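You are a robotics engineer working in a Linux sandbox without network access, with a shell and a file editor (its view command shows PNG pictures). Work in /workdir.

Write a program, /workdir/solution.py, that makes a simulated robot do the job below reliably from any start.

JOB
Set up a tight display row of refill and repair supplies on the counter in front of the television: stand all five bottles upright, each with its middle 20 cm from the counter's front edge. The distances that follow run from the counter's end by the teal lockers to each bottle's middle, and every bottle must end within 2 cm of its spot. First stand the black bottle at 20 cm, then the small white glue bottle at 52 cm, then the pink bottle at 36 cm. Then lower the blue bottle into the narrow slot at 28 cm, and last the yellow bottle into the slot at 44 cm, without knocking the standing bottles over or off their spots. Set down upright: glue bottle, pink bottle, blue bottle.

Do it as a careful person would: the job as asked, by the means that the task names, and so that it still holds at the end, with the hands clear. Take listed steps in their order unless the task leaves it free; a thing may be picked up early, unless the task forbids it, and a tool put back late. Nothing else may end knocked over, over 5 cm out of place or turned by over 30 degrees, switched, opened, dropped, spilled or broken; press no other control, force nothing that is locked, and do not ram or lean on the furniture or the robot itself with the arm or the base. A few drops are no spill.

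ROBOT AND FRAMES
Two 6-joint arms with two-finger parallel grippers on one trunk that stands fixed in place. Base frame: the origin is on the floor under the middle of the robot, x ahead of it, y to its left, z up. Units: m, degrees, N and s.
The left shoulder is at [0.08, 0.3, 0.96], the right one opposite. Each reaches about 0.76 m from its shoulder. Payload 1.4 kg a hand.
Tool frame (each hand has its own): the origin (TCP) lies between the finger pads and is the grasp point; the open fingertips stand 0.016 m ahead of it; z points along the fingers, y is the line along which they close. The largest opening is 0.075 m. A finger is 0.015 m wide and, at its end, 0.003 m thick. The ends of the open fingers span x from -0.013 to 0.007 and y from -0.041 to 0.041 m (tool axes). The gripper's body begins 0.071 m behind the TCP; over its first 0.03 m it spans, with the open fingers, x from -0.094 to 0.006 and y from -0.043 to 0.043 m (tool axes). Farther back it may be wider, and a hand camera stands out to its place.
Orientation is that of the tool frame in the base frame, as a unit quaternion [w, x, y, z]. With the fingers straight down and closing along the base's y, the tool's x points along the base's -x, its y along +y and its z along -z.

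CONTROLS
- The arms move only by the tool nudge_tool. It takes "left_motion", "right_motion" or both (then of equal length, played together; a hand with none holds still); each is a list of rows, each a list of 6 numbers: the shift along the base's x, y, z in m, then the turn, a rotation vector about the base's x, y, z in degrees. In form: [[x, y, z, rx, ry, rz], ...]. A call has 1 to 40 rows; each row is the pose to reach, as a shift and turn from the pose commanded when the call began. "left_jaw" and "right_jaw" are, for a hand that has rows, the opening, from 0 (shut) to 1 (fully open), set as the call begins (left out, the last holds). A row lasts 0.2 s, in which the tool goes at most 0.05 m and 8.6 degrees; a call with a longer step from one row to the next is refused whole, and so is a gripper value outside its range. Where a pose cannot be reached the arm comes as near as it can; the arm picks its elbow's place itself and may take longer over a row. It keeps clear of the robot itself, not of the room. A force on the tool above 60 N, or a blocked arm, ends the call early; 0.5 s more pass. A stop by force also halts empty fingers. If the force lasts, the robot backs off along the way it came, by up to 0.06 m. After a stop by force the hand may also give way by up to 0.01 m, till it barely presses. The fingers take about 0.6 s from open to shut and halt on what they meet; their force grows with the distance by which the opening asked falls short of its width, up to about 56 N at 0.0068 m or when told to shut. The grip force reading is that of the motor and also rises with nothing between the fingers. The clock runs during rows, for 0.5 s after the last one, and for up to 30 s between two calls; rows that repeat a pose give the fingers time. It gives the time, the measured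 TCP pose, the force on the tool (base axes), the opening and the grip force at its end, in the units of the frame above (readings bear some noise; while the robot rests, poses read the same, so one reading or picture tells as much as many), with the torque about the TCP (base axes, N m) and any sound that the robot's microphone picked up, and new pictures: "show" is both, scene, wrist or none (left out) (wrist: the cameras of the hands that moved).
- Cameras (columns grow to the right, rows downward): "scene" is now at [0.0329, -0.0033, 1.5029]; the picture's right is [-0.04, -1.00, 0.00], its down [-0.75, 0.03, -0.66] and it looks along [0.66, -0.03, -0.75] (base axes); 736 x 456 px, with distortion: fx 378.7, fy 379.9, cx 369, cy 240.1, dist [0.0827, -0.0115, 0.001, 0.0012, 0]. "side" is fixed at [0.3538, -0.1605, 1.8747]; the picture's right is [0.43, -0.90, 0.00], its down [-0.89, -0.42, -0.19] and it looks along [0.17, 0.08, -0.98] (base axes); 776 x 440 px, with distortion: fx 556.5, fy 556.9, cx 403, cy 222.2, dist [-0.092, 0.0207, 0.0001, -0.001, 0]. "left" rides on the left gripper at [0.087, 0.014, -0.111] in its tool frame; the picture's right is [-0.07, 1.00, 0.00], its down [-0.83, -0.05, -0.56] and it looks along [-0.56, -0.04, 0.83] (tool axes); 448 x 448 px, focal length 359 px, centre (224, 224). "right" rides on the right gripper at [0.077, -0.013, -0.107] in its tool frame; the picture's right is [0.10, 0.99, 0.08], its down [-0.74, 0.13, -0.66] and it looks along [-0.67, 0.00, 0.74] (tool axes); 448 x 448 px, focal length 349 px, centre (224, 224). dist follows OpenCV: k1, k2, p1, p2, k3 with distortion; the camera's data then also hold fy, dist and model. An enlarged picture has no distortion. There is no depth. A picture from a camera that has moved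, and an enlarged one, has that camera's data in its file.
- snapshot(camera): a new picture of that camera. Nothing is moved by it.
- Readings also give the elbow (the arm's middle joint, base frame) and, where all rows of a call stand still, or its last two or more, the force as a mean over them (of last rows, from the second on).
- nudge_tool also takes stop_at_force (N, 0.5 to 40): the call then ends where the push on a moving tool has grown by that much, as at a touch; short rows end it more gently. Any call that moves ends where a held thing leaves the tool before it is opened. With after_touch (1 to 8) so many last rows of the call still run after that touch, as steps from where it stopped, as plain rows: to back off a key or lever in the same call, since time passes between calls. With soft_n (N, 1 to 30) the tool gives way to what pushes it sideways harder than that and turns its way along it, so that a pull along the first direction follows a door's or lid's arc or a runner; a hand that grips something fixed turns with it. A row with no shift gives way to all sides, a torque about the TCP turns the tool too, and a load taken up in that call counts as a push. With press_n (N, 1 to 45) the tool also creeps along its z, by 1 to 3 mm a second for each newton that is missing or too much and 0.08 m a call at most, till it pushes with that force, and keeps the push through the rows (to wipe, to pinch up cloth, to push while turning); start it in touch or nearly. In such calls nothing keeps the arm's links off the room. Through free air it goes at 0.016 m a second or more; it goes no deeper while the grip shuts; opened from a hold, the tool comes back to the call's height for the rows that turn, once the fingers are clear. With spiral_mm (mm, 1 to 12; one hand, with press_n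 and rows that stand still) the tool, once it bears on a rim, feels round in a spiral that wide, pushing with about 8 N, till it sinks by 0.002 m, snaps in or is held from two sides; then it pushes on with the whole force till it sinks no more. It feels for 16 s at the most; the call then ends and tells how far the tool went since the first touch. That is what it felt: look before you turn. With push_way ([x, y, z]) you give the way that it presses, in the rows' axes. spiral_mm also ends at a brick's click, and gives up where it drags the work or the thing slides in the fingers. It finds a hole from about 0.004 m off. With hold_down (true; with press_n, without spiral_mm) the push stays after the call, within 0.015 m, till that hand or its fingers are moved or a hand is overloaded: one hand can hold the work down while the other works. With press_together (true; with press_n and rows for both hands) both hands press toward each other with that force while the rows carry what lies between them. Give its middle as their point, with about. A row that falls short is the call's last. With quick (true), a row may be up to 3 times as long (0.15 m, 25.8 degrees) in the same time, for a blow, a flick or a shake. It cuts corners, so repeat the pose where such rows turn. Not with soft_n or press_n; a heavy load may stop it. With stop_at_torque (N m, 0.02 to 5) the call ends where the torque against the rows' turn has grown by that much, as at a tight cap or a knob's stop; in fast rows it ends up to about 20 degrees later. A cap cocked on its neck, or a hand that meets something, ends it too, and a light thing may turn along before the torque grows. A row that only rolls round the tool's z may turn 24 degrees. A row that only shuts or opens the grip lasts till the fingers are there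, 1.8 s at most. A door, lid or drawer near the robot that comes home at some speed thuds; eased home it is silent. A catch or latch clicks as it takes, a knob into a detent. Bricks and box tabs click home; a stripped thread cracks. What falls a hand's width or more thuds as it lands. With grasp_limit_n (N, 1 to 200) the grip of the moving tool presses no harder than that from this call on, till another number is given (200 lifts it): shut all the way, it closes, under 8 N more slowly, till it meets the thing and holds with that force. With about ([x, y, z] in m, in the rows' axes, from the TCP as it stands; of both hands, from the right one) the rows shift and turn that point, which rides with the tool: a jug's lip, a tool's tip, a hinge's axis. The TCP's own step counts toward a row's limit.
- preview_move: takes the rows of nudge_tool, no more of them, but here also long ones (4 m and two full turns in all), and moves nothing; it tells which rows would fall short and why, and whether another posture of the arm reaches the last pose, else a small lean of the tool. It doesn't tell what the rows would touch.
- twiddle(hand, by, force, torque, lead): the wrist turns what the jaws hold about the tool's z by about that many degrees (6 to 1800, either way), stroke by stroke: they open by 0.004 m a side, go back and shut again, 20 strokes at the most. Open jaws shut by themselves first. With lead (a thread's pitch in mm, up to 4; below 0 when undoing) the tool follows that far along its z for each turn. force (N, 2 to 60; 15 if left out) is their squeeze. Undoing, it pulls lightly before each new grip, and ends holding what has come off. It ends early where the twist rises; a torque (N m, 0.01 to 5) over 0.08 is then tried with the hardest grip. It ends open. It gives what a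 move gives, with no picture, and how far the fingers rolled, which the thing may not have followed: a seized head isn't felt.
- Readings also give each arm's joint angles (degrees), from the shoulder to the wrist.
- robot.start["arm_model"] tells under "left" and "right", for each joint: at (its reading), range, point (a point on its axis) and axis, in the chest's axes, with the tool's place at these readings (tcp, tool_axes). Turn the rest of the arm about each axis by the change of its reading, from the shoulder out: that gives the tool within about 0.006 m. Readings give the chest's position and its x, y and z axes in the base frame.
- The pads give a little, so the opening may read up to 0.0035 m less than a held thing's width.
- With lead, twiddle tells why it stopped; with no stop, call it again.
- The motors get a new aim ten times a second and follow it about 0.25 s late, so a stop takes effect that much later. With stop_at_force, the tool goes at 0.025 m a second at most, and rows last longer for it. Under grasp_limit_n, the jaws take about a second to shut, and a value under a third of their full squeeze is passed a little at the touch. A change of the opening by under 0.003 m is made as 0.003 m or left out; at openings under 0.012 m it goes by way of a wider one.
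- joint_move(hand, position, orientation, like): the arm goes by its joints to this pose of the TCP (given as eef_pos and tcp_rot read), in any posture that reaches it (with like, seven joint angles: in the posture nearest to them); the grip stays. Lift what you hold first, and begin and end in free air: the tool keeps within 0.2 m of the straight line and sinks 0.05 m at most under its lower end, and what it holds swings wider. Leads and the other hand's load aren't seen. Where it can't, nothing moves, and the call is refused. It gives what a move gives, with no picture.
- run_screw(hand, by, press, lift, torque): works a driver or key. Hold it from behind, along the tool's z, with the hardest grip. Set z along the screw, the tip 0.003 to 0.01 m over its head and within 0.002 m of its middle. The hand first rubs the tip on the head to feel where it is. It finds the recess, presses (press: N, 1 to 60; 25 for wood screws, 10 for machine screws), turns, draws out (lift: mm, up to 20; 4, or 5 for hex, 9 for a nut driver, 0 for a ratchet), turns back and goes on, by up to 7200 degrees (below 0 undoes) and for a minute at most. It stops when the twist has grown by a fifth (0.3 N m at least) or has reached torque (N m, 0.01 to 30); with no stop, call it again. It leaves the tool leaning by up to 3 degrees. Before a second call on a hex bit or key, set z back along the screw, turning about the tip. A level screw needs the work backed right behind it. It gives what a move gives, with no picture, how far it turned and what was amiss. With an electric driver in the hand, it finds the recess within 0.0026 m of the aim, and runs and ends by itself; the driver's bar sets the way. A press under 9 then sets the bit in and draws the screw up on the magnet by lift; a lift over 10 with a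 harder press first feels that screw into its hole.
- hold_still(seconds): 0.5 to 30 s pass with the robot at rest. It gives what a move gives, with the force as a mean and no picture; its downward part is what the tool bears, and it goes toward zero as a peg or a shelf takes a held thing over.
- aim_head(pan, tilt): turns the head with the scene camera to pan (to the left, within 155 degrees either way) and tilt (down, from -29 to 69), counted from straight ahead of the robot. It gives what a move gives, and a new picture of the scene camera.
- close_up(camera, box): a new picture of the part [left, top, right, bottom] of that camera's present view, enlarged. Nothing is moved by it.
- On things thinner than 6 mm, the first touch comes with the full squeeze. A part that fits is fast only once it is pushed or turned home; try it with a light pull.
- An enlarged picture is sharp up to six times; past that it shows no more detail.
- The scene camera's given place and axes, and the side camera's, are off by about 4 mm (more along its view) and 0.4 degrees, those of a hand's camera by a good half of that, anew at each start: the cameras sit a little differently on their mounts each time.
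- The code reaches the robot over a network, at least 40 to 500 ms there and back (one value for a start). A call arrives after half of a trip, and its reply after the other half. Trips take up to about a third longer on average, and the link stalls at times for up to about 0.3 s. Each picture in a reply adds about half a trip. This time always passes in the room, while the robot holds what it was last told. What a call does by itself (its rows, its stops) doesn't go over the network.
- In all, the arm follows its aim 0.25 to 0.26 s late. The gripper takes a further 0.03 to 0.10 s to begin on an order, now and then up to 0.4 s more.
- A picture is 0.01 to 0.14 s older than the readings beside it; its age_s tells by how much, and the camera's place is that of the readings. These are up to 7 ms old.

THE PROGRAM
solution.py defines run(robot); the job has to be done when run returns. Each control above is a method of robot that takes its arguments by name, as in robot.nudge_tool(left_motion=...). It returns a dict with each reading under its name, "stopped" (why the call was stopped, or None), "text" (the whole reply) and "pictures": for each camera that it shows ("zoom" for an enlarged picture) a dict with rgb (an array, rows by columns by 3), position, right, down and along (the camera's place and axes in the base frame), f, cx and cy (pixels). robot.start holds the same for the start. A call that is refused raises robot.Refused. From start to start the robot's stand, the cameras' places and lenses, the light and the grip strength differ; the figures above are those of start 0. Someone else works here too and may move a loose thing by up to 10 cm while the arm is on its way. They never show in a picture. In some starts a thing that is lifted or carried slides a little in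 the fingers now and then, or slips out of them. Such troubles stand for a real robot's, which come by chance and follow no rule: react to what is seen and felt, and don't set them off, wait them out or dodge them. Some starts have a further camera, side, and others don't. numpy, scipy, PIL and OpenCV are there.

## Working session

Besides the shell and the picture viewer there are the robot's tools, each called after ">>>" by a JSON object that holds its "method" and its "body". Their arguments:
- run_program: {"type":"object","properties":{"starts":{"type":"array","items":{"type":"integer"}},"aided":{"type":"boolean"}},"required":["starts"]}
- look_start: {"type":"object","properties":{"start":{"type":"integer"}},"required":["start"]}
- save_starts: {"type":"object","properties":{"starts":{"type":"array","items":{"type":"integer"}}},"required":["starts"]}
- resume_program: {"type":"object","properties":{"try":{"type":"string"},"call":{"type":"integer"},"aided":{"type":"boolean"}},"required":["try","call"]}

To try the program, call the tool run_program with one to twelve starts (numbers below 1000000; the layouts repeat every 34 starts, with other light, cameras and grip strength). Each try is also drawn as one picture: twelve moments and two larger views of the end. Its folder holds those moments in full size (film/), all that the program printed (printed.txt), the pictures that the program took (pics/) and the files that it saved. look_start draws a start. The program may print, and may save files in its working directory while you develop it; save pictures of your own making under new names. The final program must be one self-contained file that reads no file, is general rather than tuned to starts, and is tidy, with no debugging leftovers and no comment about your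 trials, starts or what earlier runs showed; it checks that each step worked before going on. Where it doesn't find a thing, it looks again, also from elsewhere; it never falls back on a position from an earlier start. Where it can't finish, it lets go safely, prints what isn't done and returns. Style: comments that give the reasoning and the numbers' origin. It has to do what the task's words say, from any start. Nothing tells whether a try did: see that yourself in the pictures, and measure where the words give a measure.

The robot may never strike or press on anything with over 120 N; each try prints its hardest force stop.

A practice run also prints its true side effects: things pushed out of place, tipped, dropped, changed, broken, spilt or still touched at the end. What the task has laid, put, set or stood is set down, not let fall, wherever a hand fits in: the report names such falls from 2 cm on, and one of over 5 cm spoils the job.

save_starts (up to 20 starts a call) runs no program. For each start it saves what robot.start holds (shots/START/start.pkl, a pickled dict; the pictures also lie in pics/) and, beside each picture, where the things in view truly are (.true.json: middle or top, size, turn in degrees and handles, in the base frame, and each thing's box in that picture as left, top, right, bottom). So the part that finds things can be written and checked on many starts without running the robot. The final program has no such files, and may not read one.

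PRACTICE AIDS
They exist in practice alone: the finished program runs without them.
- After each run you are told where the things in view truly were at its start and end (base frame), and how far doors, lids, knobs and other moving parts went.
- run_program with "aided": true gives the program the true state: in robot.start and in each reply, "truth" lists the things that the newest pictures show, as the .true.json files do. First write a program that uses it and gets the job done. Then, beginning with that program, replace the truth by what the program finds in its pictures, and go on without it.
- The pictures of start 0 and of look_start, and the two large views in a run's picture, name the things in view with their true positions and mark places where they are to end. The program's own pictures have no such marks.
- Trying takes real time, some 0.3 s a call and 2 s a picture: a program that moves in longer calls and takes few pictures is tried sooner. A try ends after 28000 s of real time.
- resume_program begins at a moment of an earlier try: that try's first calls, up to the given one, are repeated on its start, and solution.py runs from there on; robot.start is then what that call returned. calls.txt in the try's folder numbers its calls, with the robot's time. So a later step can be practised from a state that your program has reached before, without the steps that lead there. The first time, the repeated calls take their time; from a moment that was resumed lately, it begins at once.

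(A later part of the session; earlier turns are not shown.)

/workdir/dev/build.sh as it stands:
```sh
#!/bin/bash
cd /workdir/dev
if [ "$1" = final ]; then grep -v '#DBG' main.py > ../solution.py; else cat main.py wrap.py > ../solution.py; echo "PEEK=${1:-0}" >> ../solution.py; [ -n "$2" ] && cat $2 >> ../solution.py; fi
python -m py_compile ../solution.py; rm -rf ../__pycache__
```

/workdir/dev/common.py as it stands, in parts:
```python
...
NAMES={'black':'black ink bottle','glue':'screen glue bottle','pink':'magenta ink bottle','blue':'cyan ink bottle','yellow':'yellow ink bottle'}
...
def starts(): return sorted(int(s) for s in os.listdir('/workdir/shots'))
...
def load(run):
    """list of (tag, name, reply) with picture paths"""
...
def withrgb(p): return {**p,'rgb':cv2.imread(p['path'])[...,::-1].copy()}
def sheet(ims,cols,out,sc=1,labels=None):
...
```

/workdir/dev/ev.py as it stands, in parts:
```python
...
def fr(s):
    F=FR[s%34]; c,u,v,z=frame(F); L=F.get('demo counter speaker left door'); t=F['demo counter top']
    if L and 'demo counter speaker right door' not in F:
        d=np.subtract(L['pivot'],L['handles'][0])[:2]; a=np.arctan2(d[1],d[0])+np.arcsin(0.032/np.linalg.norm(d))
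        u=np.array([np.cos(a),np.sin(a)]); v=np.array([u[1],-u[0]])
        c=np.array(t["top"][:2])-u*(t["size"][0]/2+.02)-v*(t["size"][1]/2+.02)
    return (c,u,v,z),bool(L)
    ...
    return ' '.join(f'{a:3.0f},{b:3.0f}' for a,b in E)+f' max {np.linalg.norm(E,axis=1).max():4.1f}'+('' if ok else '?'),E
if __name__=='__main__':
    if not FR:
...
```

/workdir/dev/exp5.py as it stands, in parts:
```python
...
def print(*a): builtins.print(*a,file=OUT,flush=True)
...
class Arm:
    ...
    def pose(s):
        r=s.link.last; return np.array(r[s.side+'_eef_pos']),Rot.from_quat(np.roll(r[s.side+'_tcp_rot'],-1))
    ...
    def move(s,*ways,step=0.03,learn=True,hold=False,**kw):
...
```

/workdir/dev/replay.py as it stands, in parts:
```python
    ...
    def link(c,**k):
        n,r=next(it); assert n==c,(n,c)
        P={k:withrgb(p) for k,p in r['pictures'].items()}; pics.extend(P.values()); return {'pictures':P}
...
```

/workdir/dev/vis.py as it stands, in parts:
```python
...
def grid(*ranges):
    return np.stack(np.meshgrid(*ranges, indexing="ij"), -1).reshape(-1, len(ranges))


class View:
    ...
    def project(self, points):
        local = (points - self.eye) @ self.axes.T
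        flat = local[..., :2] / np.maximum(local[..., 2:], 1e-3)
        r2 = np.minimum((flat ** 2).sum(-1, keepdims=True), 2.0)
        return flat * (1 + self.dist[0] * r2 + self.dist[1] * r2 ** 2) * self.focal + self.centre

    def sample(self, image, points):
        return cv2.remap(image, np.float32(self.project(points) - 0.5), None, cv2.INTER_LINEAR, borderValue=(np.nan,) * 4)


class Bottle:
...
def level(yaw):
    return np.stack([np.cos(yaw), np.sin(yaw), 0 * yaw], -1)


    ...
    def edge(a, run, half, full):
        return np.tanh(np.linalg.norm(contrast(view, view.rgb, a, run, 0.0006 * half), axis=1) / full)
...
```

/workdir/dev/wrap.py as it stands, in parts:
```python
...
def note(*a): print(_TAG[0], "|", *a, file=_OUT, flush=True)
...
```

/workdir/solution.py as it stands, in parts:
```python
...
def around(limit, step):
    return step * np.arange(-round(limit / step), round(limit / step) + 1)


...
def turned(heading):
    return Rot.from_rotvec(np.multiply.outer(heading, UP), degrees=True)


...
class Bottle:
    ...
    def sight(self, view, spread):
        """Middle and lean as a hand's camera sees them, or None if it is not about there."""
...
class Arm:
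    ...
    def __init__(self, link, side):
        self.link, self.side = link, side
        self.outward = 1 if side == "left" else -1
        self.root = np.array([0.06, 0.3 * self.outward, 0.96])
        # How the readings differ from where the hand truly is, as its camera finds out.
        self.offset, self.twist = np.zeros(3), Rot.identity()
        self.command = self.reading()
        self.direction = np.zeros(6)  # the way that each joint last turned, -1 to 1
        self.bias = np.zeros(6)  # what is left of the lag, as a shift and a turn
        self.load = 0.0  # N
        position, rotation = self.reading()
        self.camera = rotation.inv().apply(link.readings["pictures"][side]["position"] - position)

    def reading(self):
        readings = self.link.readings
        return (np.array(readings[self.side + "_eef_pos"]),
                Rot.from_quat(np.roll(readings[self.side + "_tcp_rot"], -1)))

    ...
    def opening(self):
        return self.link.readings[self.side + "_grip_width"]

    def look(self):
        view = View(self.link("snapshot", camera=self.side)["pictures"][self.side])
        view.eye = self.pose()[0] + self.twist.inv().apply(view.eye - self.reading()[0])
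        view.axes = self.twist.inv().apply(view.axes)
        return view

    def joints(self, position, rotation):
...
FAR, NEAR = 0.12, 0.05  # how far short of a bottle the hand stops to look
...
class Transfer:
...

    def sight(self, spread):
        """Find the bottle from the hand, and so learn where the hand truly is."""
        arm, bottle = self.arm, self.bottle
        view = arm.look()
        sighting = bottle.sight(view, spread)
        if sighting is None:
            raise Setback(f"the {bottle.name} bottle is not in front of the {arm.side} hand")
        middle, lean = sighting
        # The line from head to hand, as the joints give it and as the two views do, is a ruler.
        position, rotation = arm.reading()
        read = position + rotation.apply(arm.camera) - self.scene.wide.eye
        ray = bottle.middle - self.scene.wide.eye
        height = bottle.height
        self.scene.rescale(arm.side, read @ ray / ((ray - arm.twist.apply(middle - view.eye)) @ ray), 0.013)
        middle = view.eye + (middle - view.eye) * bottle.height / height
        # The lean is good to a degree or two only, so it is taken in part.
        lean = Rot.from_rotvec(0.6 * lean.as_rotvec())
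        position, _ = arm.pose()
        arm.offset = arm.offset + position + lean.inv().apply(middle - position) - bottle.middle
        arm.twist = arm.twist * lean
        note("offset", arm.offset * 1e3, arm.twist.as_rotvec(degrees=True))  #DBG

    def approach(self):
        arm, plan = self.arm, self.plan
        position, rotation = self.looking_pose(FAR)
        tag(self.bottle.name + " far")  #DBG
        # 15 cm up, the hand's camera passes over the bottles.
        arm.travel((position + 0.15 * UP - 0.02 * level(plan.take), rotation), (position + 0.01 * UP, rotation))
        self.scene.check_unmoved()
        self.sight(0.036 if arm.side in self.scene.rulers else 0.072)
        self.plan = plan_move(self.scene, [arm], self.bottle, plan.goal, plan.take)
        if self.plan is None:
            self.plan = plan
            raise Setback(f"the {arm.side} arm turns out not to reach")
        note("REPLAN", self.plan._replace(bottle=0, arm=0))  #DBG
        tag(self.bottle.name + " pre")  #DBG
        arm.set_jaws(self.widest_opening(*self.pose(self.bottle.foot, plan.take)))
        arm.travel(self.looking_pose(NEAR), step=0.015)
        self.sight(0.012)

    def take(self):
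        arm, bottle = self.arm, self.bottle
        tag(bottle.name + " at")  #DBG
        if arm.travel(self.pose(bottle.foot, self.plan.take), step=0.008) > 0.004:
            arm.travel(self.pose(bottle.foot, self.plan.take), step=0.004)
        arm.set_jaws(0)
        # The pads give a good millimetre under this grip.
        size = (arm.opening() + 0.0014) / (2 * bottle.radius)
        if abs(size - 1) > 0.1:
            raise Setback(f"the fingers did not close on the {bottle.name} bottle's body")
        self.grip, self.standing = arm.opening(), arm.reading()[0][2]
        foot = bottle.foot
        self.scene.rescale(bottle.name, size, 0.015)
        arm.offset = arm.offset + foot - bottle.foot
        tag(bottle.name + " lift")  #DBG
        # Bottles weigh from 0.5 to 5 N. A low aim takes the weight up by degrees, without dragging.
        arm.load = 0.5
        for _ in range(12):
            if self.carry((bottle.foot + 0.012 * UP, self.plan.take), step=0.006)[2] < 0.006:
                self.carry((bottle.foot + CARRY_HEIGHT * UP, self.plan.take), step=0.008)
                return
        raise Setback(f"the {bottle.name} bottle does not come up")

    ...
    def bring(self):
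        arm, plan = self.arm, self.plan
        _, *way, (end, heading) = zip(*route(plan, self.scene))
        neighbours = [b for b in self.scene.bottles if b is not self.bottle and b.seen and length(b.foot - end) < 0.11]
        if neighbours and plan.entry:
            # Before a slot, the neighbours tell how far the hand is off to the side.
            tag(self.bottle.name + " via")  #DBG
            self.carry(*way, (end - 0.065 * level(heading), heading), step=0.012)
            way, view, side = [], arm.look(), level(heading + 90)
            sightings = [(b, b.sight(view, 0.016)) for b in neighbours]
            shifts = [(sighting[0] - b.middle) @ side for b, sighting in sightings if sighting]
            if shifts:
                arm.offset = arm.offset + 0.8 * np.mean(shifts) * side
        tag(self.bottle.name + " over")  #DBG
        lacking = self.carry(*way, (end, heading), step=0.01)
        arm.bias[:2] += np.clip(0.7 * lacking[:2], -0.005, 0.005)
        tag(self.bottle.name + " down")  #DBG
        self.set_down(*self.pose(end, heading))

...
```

View /workdir/dev/a.png

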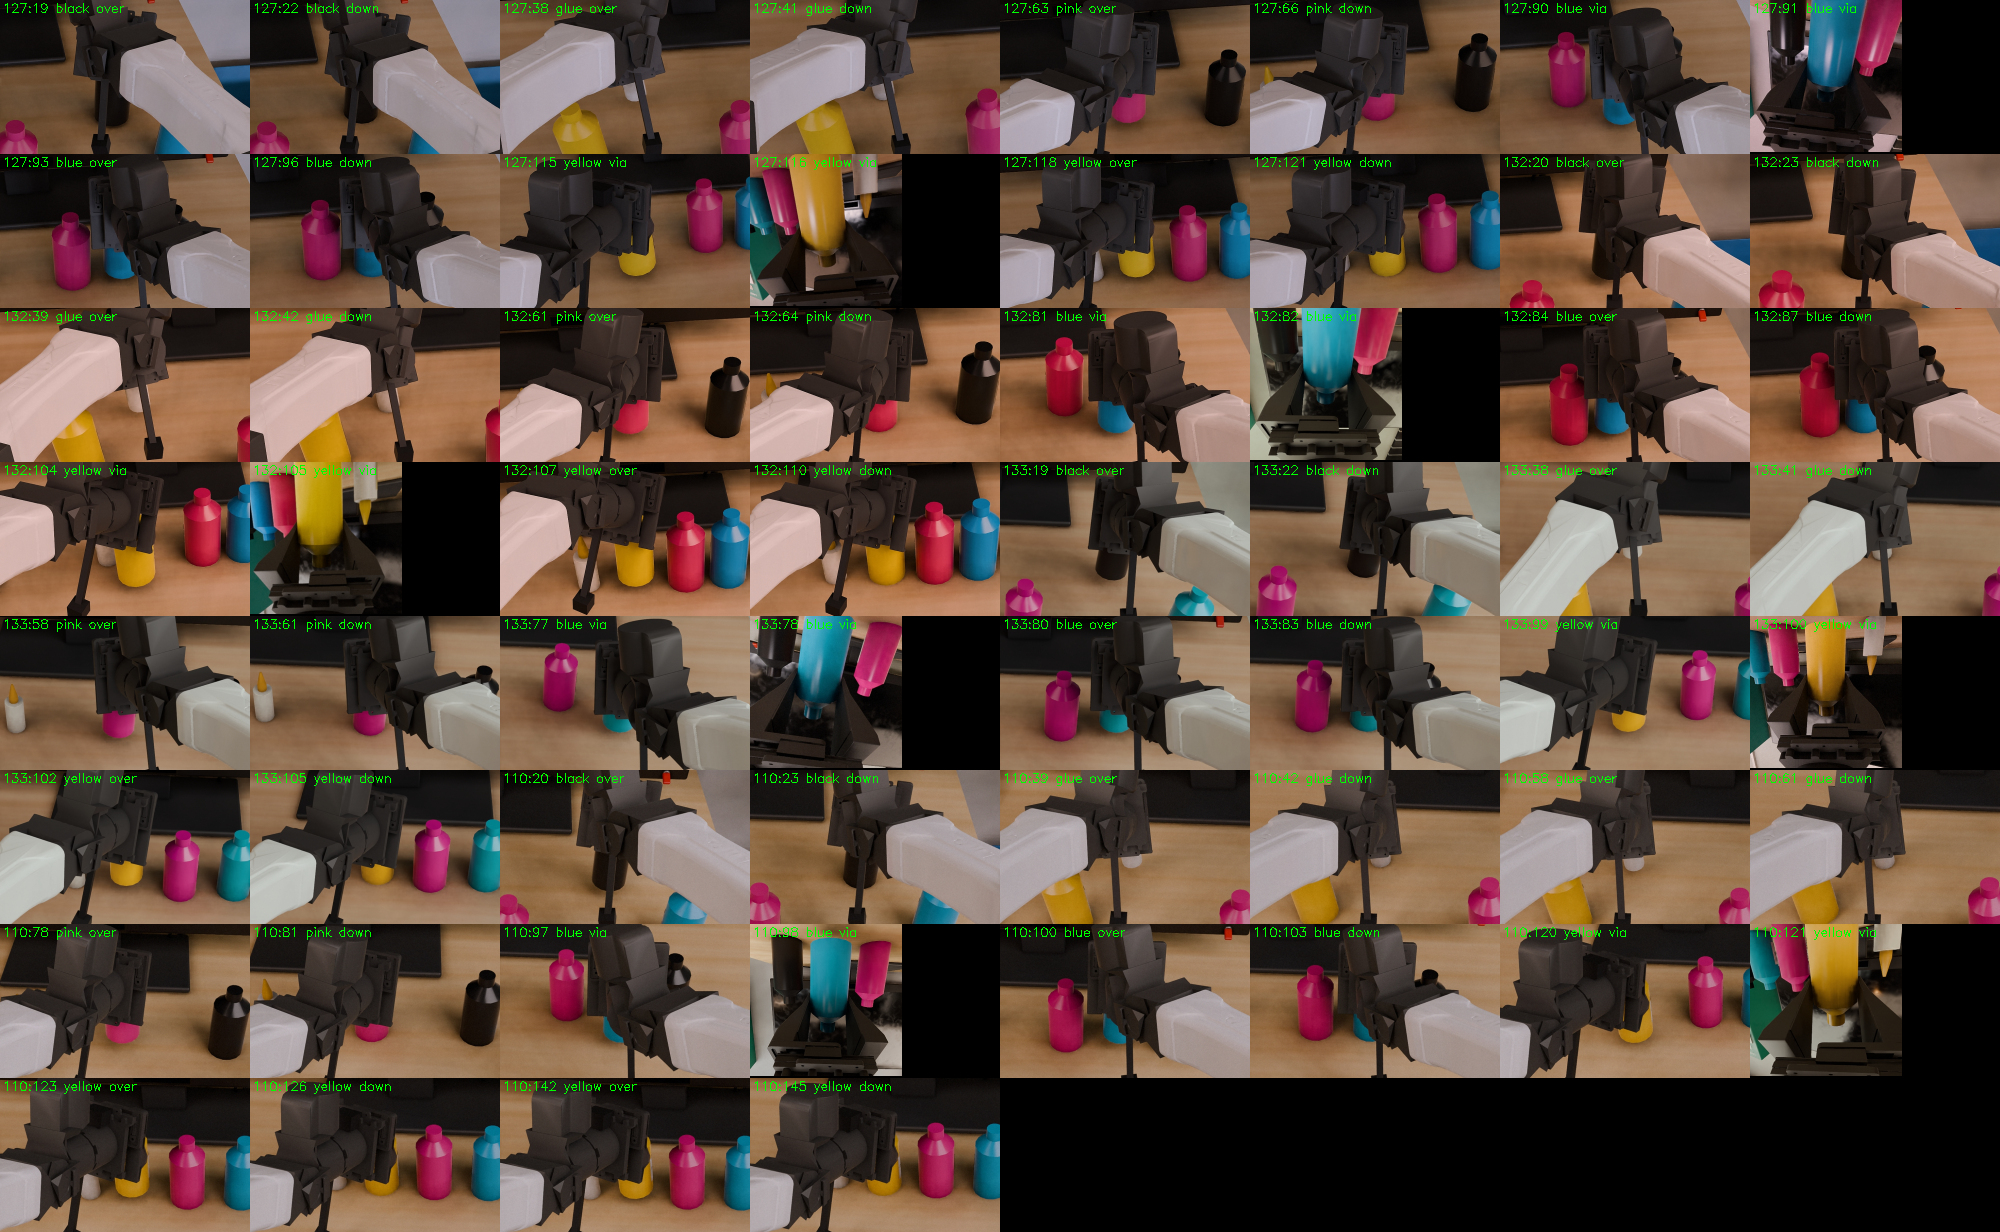

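```bash
cd /workdir/dev && cat > dec.py <<'E'
import sys,re
from common import *
from scipy.spatial.transform import Rotation as Rot
R=[]
for run in sys.argv[1:]:
    log=load(run); out=open(run+'/out.txt').read(); plans=re.findall(r'\| PLAN (\w+) (\w+)',out)
    T={};k=-1;prev='';segs=[]
    for tag,name,r in log:
        if tag.endswith('far') and not prev.endswith('far'): k+=1; segs.append({})
        prev=tag
        for t in r.get('truth',[]): T[t['name']]=t
        if k<0: continue
        n,side=plans[k]; st=tag.split()[-1]
        q=Rot.from_quat(np.roll(r[side+'_tcp_rot'],-1))
        if st=='at' and r[side+'_finger_force']>10: st='grip'
        segs[k][st]=(np.array(T[NAMES[n]]['centre']),np.array(r[side+'_eef_pos']),q)
    for (n,side),S in zip(plans,segs):
        if 'down' not in S: continue
        b0,h0,_=S['pre'][0],S['at'][1],0
        e=lambda st:((S[st][0]-b0)-(S[st][1]-h0))[:2]*1e3
        row=np.r_[e('lift'),e('over')-e('lift'),e('down')-e('over'),(S['down'][1]-S['over'][1])[:2]*1e3,(S['survey'][0]-S['down'][0])[:2]*1e3,(S['grip'][1]-h0)[:2]*1e3]
        R.append((run[-3:],n,side,row))
print('            lift      carry     down   handdown   release  handgrip')
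for n in NAMES:
    for side in('left','right'):
        A=np.array([r for _,a,b,r in R if a==n and b==side])
        if len(A): print(f'{n:6} {side:5} {len(A):2}',A.mean(0).round(1)); print(' '*15,A.std(0).round(1))
for s in sorted({r[0] for r in R}):
    print(s,' '.join(f'{n[:3]}{side[0]}:{r[1]:.0f}{r[3]:+.0f}' for a,n,side,r in R if a==s))
E
python dec.py ../runs/009* ../runs/010*
```

```text
            lift      carry     down   handdown   release  handgrip
black  left   2 [-1.  -0.2  1.3 -1.1  0.   0.7  1.5 -0.2  0.  -0.5  0.5 -0.2]
                [0.  1.2 0.6 0.1 0.3 0.  2.8 0.5 0.  0.5 0.4 0.2]
black  right 14 [-1.  -1.6 -0.1  3.6  0.5 -1.   2.2  0.9  0.4  0.3  0.9  0.3]
                [0.6 2.5 2.1 2.  0.5 1.  1.9 1.3 0.6 0.5 0.5 0.6]
glue   left  19 [-0.2  0.8 -1.4  0.8  0.8  0.6  1.7 -0.3  0.5  0.   0.3  0. ]
                [1.  2.7 3.7 2.7 1.3 1.2 2.  0.8 0.8 0.3 0.5 0.3]
pink   left  12 [-0.6  1.3 -0.4 -2.2  0.7  1.1  0.7 -0.4 -0.1 -0.3  0.8 -0.4]
                [1.2 2.9 0.9 1.9 0.6 0.8 1.  0.9 0.3 0.5 1.  0.7]
pink   right  4 [-1.5 -0.3 -0.1  2.5  0.6 -0.8  0.1 -0.4  0.   0.   1.2  0.2]
                [0.5 0.7 0.5 2.  0.8 0.7 0.5 0.5 0.  0.  0.6 0.5]
blue   left   4 [-1.3  0.1 -1.8 -0.2  1.5  0.9  1.5 -1.4 -0.3 -1.3  1.2 -0.5]
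                [0.7 1.6 2.1 1.4 1.3 2.  1.1 1.3 0.4 0.4 0.2 0.4]
blue   right 12 [-1.2 -2.3 -0.2  1.9  0.9 -1.1  2.5  1.1  0.3  0.   1.   0.3]
                [0.8 3.3 1.1 1.9 0.6 0.9 1.4 1.  0.6 0.6 0.6 0.7]
yellow left  17 [-1.3  0.9  0.4 -0.1  0.6  0.   1.5 -0.8  0.9  0.2  0.9  0.1]
                [0.9 3.2 1.4 2.1 0.8 1.  1.5 0.8 1.2 0.5 0.5 0.6]
103 blar:-0+6 glul:2+3 pinr:0+6 blur:2+2 yell:2-3
104 blal:-1-1 glul:-3+5 pinl:3-2 blul:1+1 yell:1-1
106 blar:-1+4 glul:2+6 pinr:0+0 blur:-1+2 yell:5+2
110 blar:0+4 glul:6+4 glul:5-0 pinl:5+1 blur:-1-1 yell:8-1 yell:6-3
112 blar:-0+3 glul:-4-3 pinl:-5-2 blur:-3+4 yell:-5-0 yell:-3+0
117 blar:-0+3 glul:2-1 pinl:2-1 blul:-1+2 yell:-2+1
119 blar:-2+3 glul:-2+2 pinl:-0-4 blur:-2+4 yell:-1-1
121 blar:-7+2 glul:-2+2 pinl:-2-2 blur:-9-0 blur:-3+1 yell:-2-1
124 blar:-6+4 glul:0+0 pinl:3-4 blur:-9+1 yell:2-2
125 blar:-2+2 glul:-0-1 pinl:-1-1 blur:1-1 yell:-1-0
127 blar:-3+8 glul:5+1 pinl:4-0
132 blar:-3+4 glul:-1-2 pinl:5-6 blur:-3+3 yell:2-0
rt7 blar:3-1 glul:-1+2 pinl:1-4 blul:-2-2 yell:-1+2
t16 blar:-1+5 glul:3+3 glul:2-0 pinr:-1+2 blur:1+2 yell:1+6
t21 blal:1-1 glul:1-1 glul:0-3 pinl:2-1 blul:2-1 yell:2-1
t43 blar:1+4 glul:3-3 pinr:-1+2 blur:-1+5 yell:-1+0
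```

```bash
cd /workdir/dev && cat > fing.py <<'E'
import sys
from common import *
from main import *
ims=[];lab=[]
for s in (110,112,121,124,127,132):
    log=load(f'../runs/010_start{s}'); r=log[0][2]
    for side in('left','right'):
        p=withrgb(r['pictures'][side]); V=View(p); im=p['rgb']
        q=Rot.from_quat(np.roll(r[side+'_tcp_rot'],-1)); P=np.array(r[side+'_eef_pos'])
        for y in(-.0375,.0375):
            for x in(-.013,.007):
                cv2.circle(im,tuple(np.int32(V.project(P+q.apply([x,y,.016])))),2,(255,0,0),-1)
        ims.append(im);lab.append(f'{s} {side}')
sheet(ims,4,'a.png',.9,lab)
E
python fing.py
```

```text
(no output)
```

View /workdir/dev/a.png

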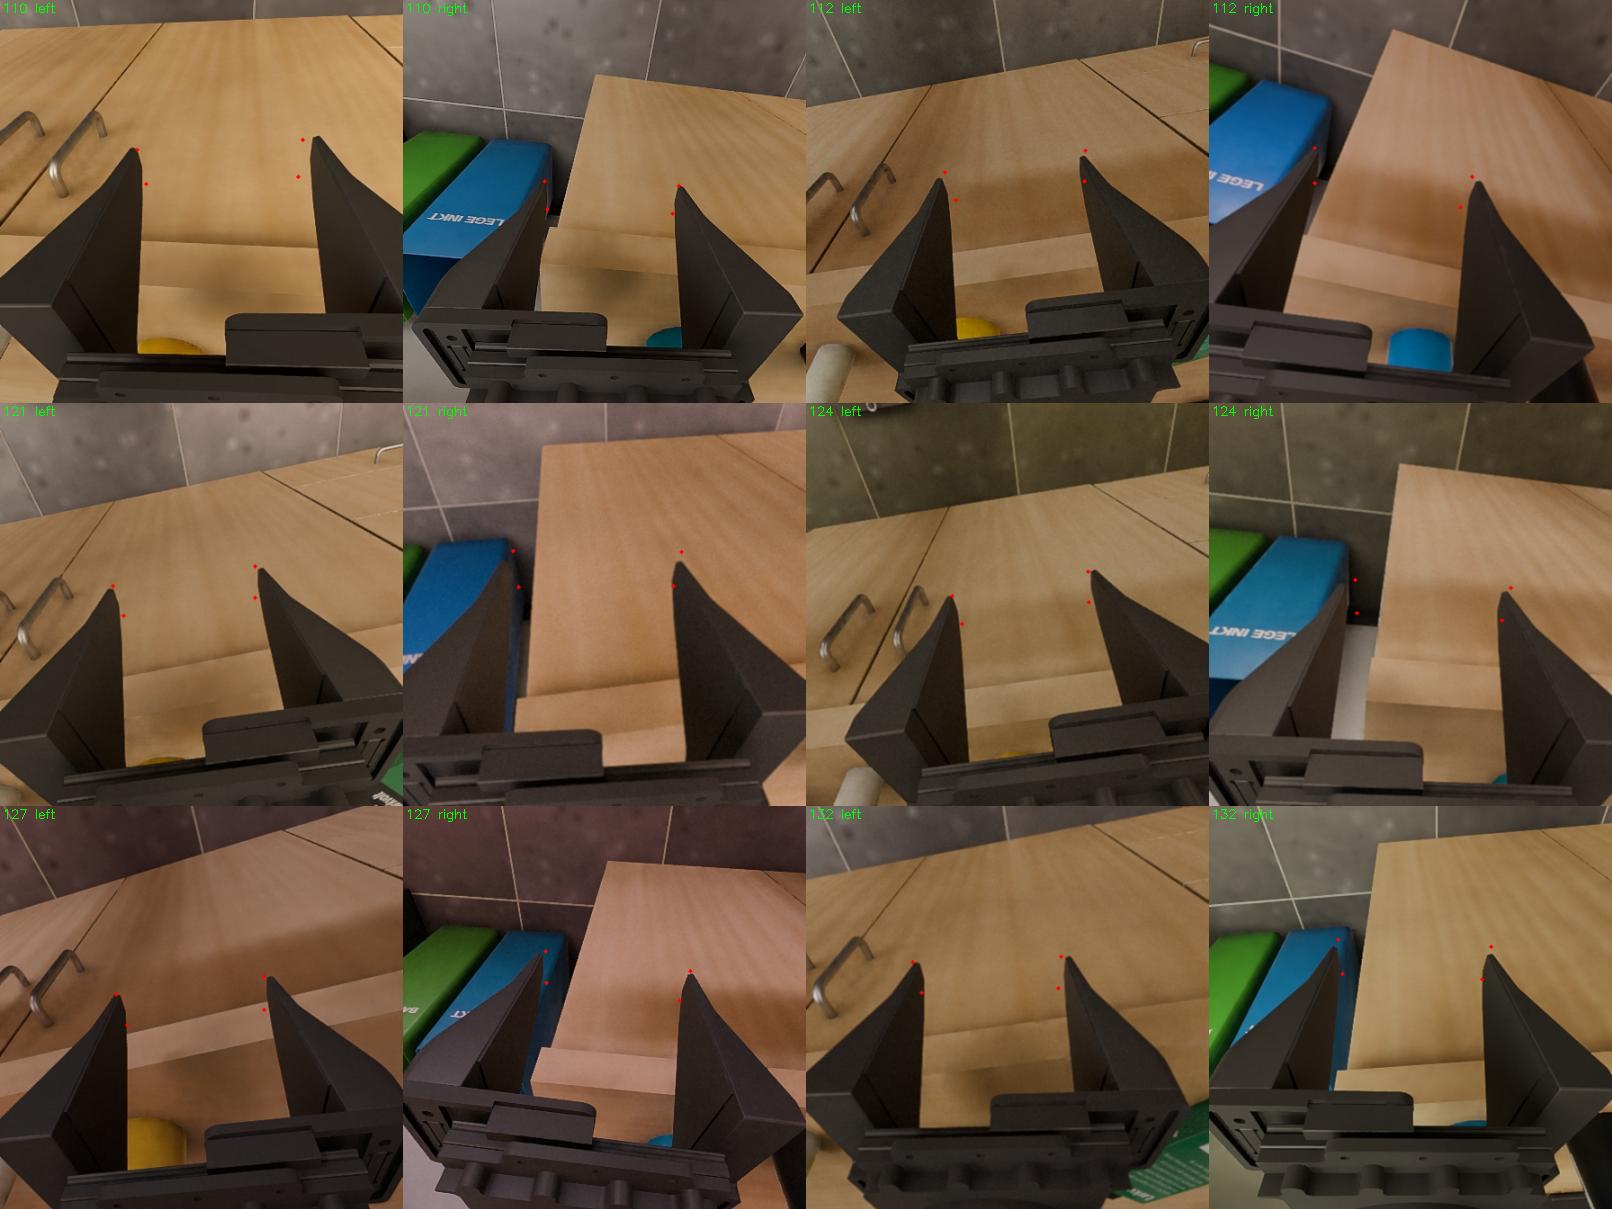

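```bash
cd /workdir/dev && cat > fing2.py <<'E'
import sys
from common import *
from main import *
acc=[]
xs=np.arange(-.08,.04,.00025); zs=np.arange(-.08,.03,.00025)
for s in starts():
    r=pickle.load(open(f'../shots/{s}/start.pkl','rb'))
    for side in('left','right'):
        V=View(r['pictures'][side])
        q=Rot.from_quat(np.roll(r[side+'_tcp_rot'],-1)); P=np.array(r[side+'_eef_pos'])
        for y in(-.0375,.0375):
            G=P+q.apply(grid(xs,[y],zs))
            acc.append(V.sample(V.rgb,G.reshape(len(xs),len(zs),3)))
M=np.nanmedian(acc,axis=0); im=np.uint8(np.nan_to_num(M).clip(0,1)*255).copy()
for k in range(0,len(xs),40): im[k,::4]=255; cv2.putText(im,f'{xs[k]*1e3:.0f}',(0,k+10),0,.35,(0,255,0))
for k in range(0,len(zs),40): im[::4,k]=255; cv2.putText(im,f'{zs[k]*1e3:.0f}',(k,470),0,.35,(0,255,0))
sheet([im],1,'a.png',1.3)
g=M[...,0]
for z in np.arange(-.04,.018,.004):
    c=g[:,np.argmin(abs(zs-z))]; d=c[4:]-c[:-4]; d[xs[2:-2]>.003]=0; print(round(z*1e3),round(xs[2+np.nanargmin(d)]*1e3,1),end=' | ')
E
python fing2.py 2>/dev/null
```

```text
-40 -51.2 | -36 -40.0 | -32 -37.5 | -28 -36.0 | -24 -33.5 | -20 -31.0 | -16 -28.5 | -12 -25.5 | -8 -23.0 | -4 -20.7 | 0 -18.2 | 4 -14.5 | 8 -10.5 | 12 -7.7 | 16 -4.2 | 
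```

View /workdir/dev/a.png

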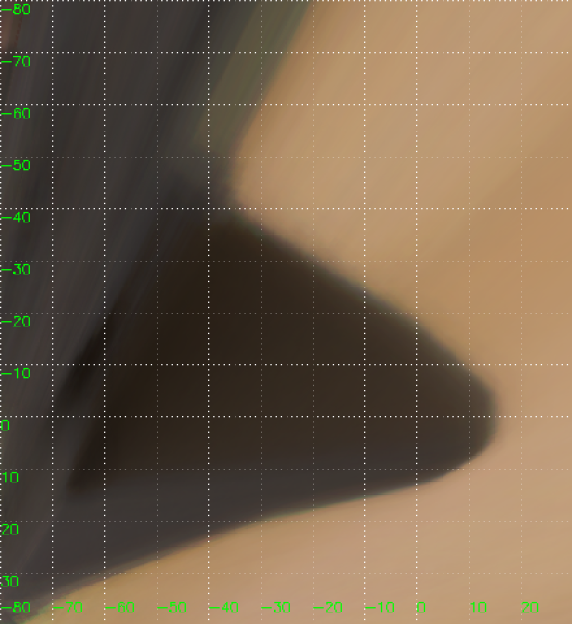

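```bash
cd /workdir/dev && cat > fing3.py <<'E'
import sys,re
from common import *
from main import *
def cal(r,side,p):
    view=View(p); rotation=Rot.from_quat(np.roll(r[side+'_tcp_rot'],-1)); position=np.array(r[side+'_eef_pos'])
    shifts=around(0.012,0.00025); o=[]
    for y in(-.0375,.0375):
        sc=view.edge(position+rotation.apply(grid([-.018],y+shifts,[0])),rotation.apply([-.018,0,-.028]),rotation.apply([0,.001,0]),0.5)
        o+=[shifts[sc.argmax()]*1e3,sc.max()]
    return o
if __name__=='__main__':
  A=[]
  for s in starts():
    r=pickle.load(open(f'../shots/{s}/start.pkl','rb'))
    for side in('left','right'): A.append(cal(r,side,r['pictures'][side]))
  A=np.array(A); print('mean sd',((A[:,0]+A[:,2])/2).mean(),((A[:,0]+A[:,2])/2).std(),'diff',np.sort(A[:,2]-A[:,0]).round(1)[[0,1,2,3,40,-4,-3,-2,-1]],'score',np.sort(A[:,[1,3]].ravel())[:5])
  R=[]
  for run in sys.argv[1:]:
    log=load(run); out=open(run+'/out.txt').read(); plans=re.findall(r'\| PLAN (\w+) (\w+)',out)
    offs=[[np.array(o.split(),float) for o in re.findall(r'offset \[(.*?)\]',seg)] for seg in out.split('| PLAN')[1:]]
    C={side:cal(log[0][2],side,withrgb(log[0][2]['pictures'][side])) for side in('left','right')}
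    T={};k=-1;prev='';segs=[]
    for tag,name,r in log:
        if tag.endswith('far') and not prev.endswith('far'): k+=1; segs.append({})
        prev=tag
        for t in r.get('truth',[]): T[t['name']]=t
        if k<0: continue
        n,side=plans[k]; st=tag.split()[-1]
        if st=='at' and r[side+'_finger_force']>10: st='grip'
        segs[k][st]=(np.array(T[NAMES[n]]['centre']),np.array(r[side+'_eef_pos']),Rot.from_quat(np.roll(r[side+'_tcp_rot'],-1)))
    for (n,side),S,o,seg in zip(plans,segs,offs,out.split('| PLAN')[1:]):
        if 'down' not in S: continue
        y=S['at'][2].apply([0,1,0]); lack=np.array(re.findall(r' at \| move.*?lack \[(.*?)\]',seg)[-1].split(),float)
        R.append([((S['lift'][0]-S['pre'][0])-(S['lift'][1]-S['at'][1]))@y*1e3,(C[side][0]+C[side][2])/2,(o[1]-o[0])@y,lack@y,1 if side=='left' else -1])
  R=np.array(R)
  for cols in([1],[1,2],[1,2,3],[1,2,3,4]):
    c=np.linalg.lstsq(R[:,cols],R[:,0],rcond=None)[0]; e=R[:,0]-R[:,cols]@c; print(cols,c,R[:,0].std(),e.std(),abs(e).max())
E
python fing3.py ../runs/009* ../runs/010*
```

```text
mean sd 0.47767857142857145 1.7433078585094535 diff [-14.5 -13.5 -11.   -7.2   0.2   2.8   3.8   4.    4.8] score [0.2935 0.4378 0.5078 0.5219 0.594 ]
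[1] [0.6616] 3.09728605846355 2.8959592790817976 9.858970065997932
[1, 2] [ 0.5747 -0.8417] 3.09728605846355 2.2893835848206376 6.976680008309942
[1, 2, 3] [ 0.6202 -0.8684 -1.4201] 3.09728605846355 1.9654884553987995 7.613733111498995
[1, 2, 3, 4] [ 0.5542 -0.8085 -1.4967  0.7442] 3.09728605846355 1.791372284632896 6.538009902006272
```

```bash
cd /workdir/dev && python - <<'E'
s=open('fing3.py').read()
old=s[s.index('    shifts=around'):s.index("if __name__")]
new='''    shift,wider=grid(around(0.008,0.00025),around(0.002,0.00025)).T
    sc=sum(view.edge(position+rotation.apply(grid([-.018],k*(.0375+wider)+shift,[0])),rotation.apply([-.018,0,-.028]),rotation.apply([0,.001,0]),0.4) for k in(-1,1))/2
    b=sc.argmax()
    return [(shift[b]-wider[b])*1e3,sc[b],(shift[b]+wider[b])*1e3,sc[b]]
'''
open('fing3.py','w').write(s.replace(old,new))
E
python fing3.py ../runs/009* ../runs/010*
```

```text
mean sd 0.20238095238095238 1.526295405352153 diff [-4.  -3.  -2.5 -2.   0.   2.5  3.5  4.   4. ] score [0.6621 0.6621 0.7277 0.7277 0.7358]
[1] [1.2968] 3.09728605846355 2.347196328378969 5.2174659541405894
[1, 2] [ 1.1204 -0.7265] 3.09728605846355 1.8017429818415664 5.479230843394668
[1, 2, 3] [ 1.054  -0.7591 -1.142 ] 3.09728605846355 1.5354825611306953 6.047633986696589
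[1, 2, 3, 4] [ 0.9755 -0.7397 -1.1975  0.3541] 3.09728605846355 1.489358872445959 5.584064621194219
```

```bash
cd /workdir/dev && cat > rul.py <<'E'
import sys,re
from common import *
from ev import fr,errs
R=[]
for run in sys.argv[1:]:
    s=int(run.split('start')[1]); out=open(run+'/out.txt').read(); T={}
    for tag,name,r in load(run):
        for t in r.get('truth',[]): T[t['name']]=t
    (c,u,v,z),ok=fr(s); tr=np.array([np.array([u,v])@(T[N]['centre'][:2]-c) for N in NAMES.values()])*1e3
    M=np.array([[float(x) for x in re.findall(r'survey \| locate '+n+r' .*\[(.*)\]',out)[-1].split()] for n in NAMES])
    S=re.findall(r'scale (\w+) (\S+) (\S+)',out); ru={a:float(b) for a,b,_ in S}; fin=float(S[-1][2])
    k=(tr[:,0]@M[:,0])/(M[:,0]@M[:,0]); true=fin*k
    row=[(ru.get(n,np.nan)/true-1)*100 for n in['left','right',*NAMES]]+[(1/k-1)*100, np.polyfit(M[:,0],tr[:,0],1)[1]]
    G={n:float(w) for n,w in re.findall(r'(\w+) at \| jaws 0 (\S+)',out)}
    R.append(row); print(f'{s:4}',' '.join(f'{x:5.1f}' for x in row),' | ',T[NAMES['black']]['size'][0],G['black'],T[NAMES['glue']]['size'][0],G['glue'])
print('mean',np.nanmean(R,0).round(2),'\nsd',np.nanstd(R,0).round(2))
E
python rul.py ../runs/009* ../runs/010* ../runs/011_start133
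```

```text
  16  -3.7   0.7  -1.6   0.4   1.4   1.0  -0.9  -0.5  -1.0  |  0.055 0.0512 0.031 0.0292
  21  -0.5   nan   1.5   0.3  -1.2   1.5   1.0   0.4   2.3  |  0.061 0.0589 0.035 0.0326
  43  -1.1  -0.0  -3.3  -0.9  -1.4  -0.9  -4.9  -1.7  -0.5  |  0.054 0.0505 0.031 0.0291
   7  -2.5  -1.1  -1.8  -0.6   0.9   0.9   0.9  -0.6   1.6  |  0.06 0.0566 0.034 0.0323
 103   0.2  -2.5  -2.2  -0.3   0.6  -1.1  -0.5  -0.8  -0.7  |  0.055 0.0516 0.032 0.0295
 104   0.0   nan  -1.4  -0.4  -1.4   0.1  -1.2  -0.7  -1.1  |  0.061 0.0573 0.035 0.0326
 106  -1.9  -0.4  -2.1  -0.2   1.5  -0.3   0.6  -0.5   0.7  |  0.059 0.0559 0.034 0.0322
 110  -1.3  -0.7  -1.9  -1.1  -0.8  -1.4  -2.7  -1.4   1.7  |  0.055 0.0517 0.031 0.0293
 112  -2.7   2.1   0.4  -0.4   1.2  -0.3  -0.3  -0.0   1.2  |  0.055 0.0532 0.032 0.0297
 117   1.5   0.6   0.8   0.3   1.0   0.8  -1.8   0.5   0.8  |  0.055 0.0531 0.031 0.0296
 119  -1.9   1.2  -2.4   0.3  -1.7   0.4  -0.9  -0.7   1.9  |  0.053 0.0494 0.03 0.0285
 121  -3.8  -2.9  -1.1  -0.7   0.4   0.4  -0.2  -1.3   2.2  |  0.053 0.0507 0.031 0.0286
 124  -0.6  -0.7  -3.1  -0.9  -0.1  -2.6  -1.4  -1.3  -0.9  |  0.053 0.0493 0.03 0.0282
 125  -1.0  -1.8  -1.2  -1.0   0.1   0.1   0.1  -0.7   1.7  |  0.055 0.0524 0.032 0.0295
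 127   1.0   0.0  -1.6   0.5  -1.2  -0.4   nan  -0.2   0.4  |  0.058 0.0553 0.033 0.0315
 132  -1.3   1.3  -3.2   0.0   0.4  -0.3   0.4  -0.3  -0.3  |  0.06 0.0564 0.034 0.0326
 133  -1.9  -5.7  -2.6   2.9  -0.1  -0.5  -0.1  -1.4  -0.1  |  0.052 0.0486 0.03 0.0288
mean [-1.26 -0.64 -1.58 -0.1  -0.04 -0.14 -0.75 -0.66  0.57] 
sd [1.43 1.91 1.32 0.9  1.04 0.96 1.44 0.6  1.17]
```

```bash
cd /workdir/dev && python - <<'E'
s=open('main.py').read()
def rep(a,b):
    global s
    assert s.count(a)==1,(s.count(a),a)
    s=s.replace(a,b)
rep('''        self.camera = rotation.inv().apply(link.readings["pictures"][side]["position"] - position)
''','''        view = View(link.readings["pictures"][side])
        self.camera = rotation.inv().apply(view.eye - position) - (0, self.fingers_aside(view), 0)
''')
rep('''    def look(self):
        view = View(self.link("snapshot", camera=self.side)["pictures"][self.side])
        view.eye = self.pose()[0] + self.twist.inv().apply(view.eye - self.reading()[0])
        view.axes = self.twist.inv().apply(view.axes)
        return view
''','''    def fingers_aside(self, view):
        """How far to the side the hand's camera sees the fingers: the error of its given place."""
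        position, rotation = self.reading()
        shift, wider = grid(around(0.008, 0.00025), around(0.002, 0.00025)).T
        # The far edge of a finger's inner face, traced from pictures, in tool axes.
        run, across = rotation.apply([(-0.018, 0, -0.028), (0, 0.001, 0)])
        starts = [grid([-0.018], shift + side * (self.opening() / 2 + wider), [0]) for side in (-1, 1)]
        scores = np.mean([view.edge(position + rotation.apply(s), run, across, 0.4) for s in starts], axis=0)
        note("fingers", self.side, scores.max(), shift[scores.argmax()])  #DBG
        return shift[scores.argmax()] if scores.max() > 0.5 else 0.0

    def look(self):
        view = View(self.link("snapshot", camera=self.side)["pictures"][self.side])
        position, rotation = self.pose()
        view.eye, view.axes = position + rotation.apply(self.camera), self.twist.inv().apply(view.axes)
        return view
''')
rep("@ ray), 0.013)","@ ray), 0.02)")
rep("size, 0.015)","size, 0.012)")
rep('''        # The pads give a good millimetre under this grip.
        size = (arm.opening() + 0.0014)''','''        # Under this grip the pads give about half of their 3.5 mm.
        size = (arm.opening() + 0.0017)''')
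rep('''    def sight(self, spread):
        """Find the bottle from the hand, and so learn where the hand truly is."""''','''    def sight(self, spread, advance=None):
        """Find the bottle from the hand, and so learn where the hand truly is."""''')
rep('''        lean = Rot.from_rotvec(0.6 * lean.as_rotvec())
''','''        lean = Rot.from_rotvec(0.6 * lean.as_rotvec())
        if advance:
            # A bottle that drifts sideways as the hand advances shows that the hand is turned.
            drift = (middle - bottle.middle) @ level(self.plan.take + 90)
            lean = turned(-np.clip(np.degrees(drift / advance), -5, 5)) * lean
''')
rep("self.sight(0.012)","self.sight(0.012, advance=FAR - NEAR)")
rep('''            if shifts:
                arm.offset''','''            note("slot", np.array(shifts) * 1e3, (arm.pose()[0] - self.pose(end, heading)[0]) @ side * 1e3)  #DBG
            shifts = []  #DBG
            if shifts:
                arm.offset''')
open('main.py','w').write(s)
E
./build.sh 1
```

```text
(no output)
```

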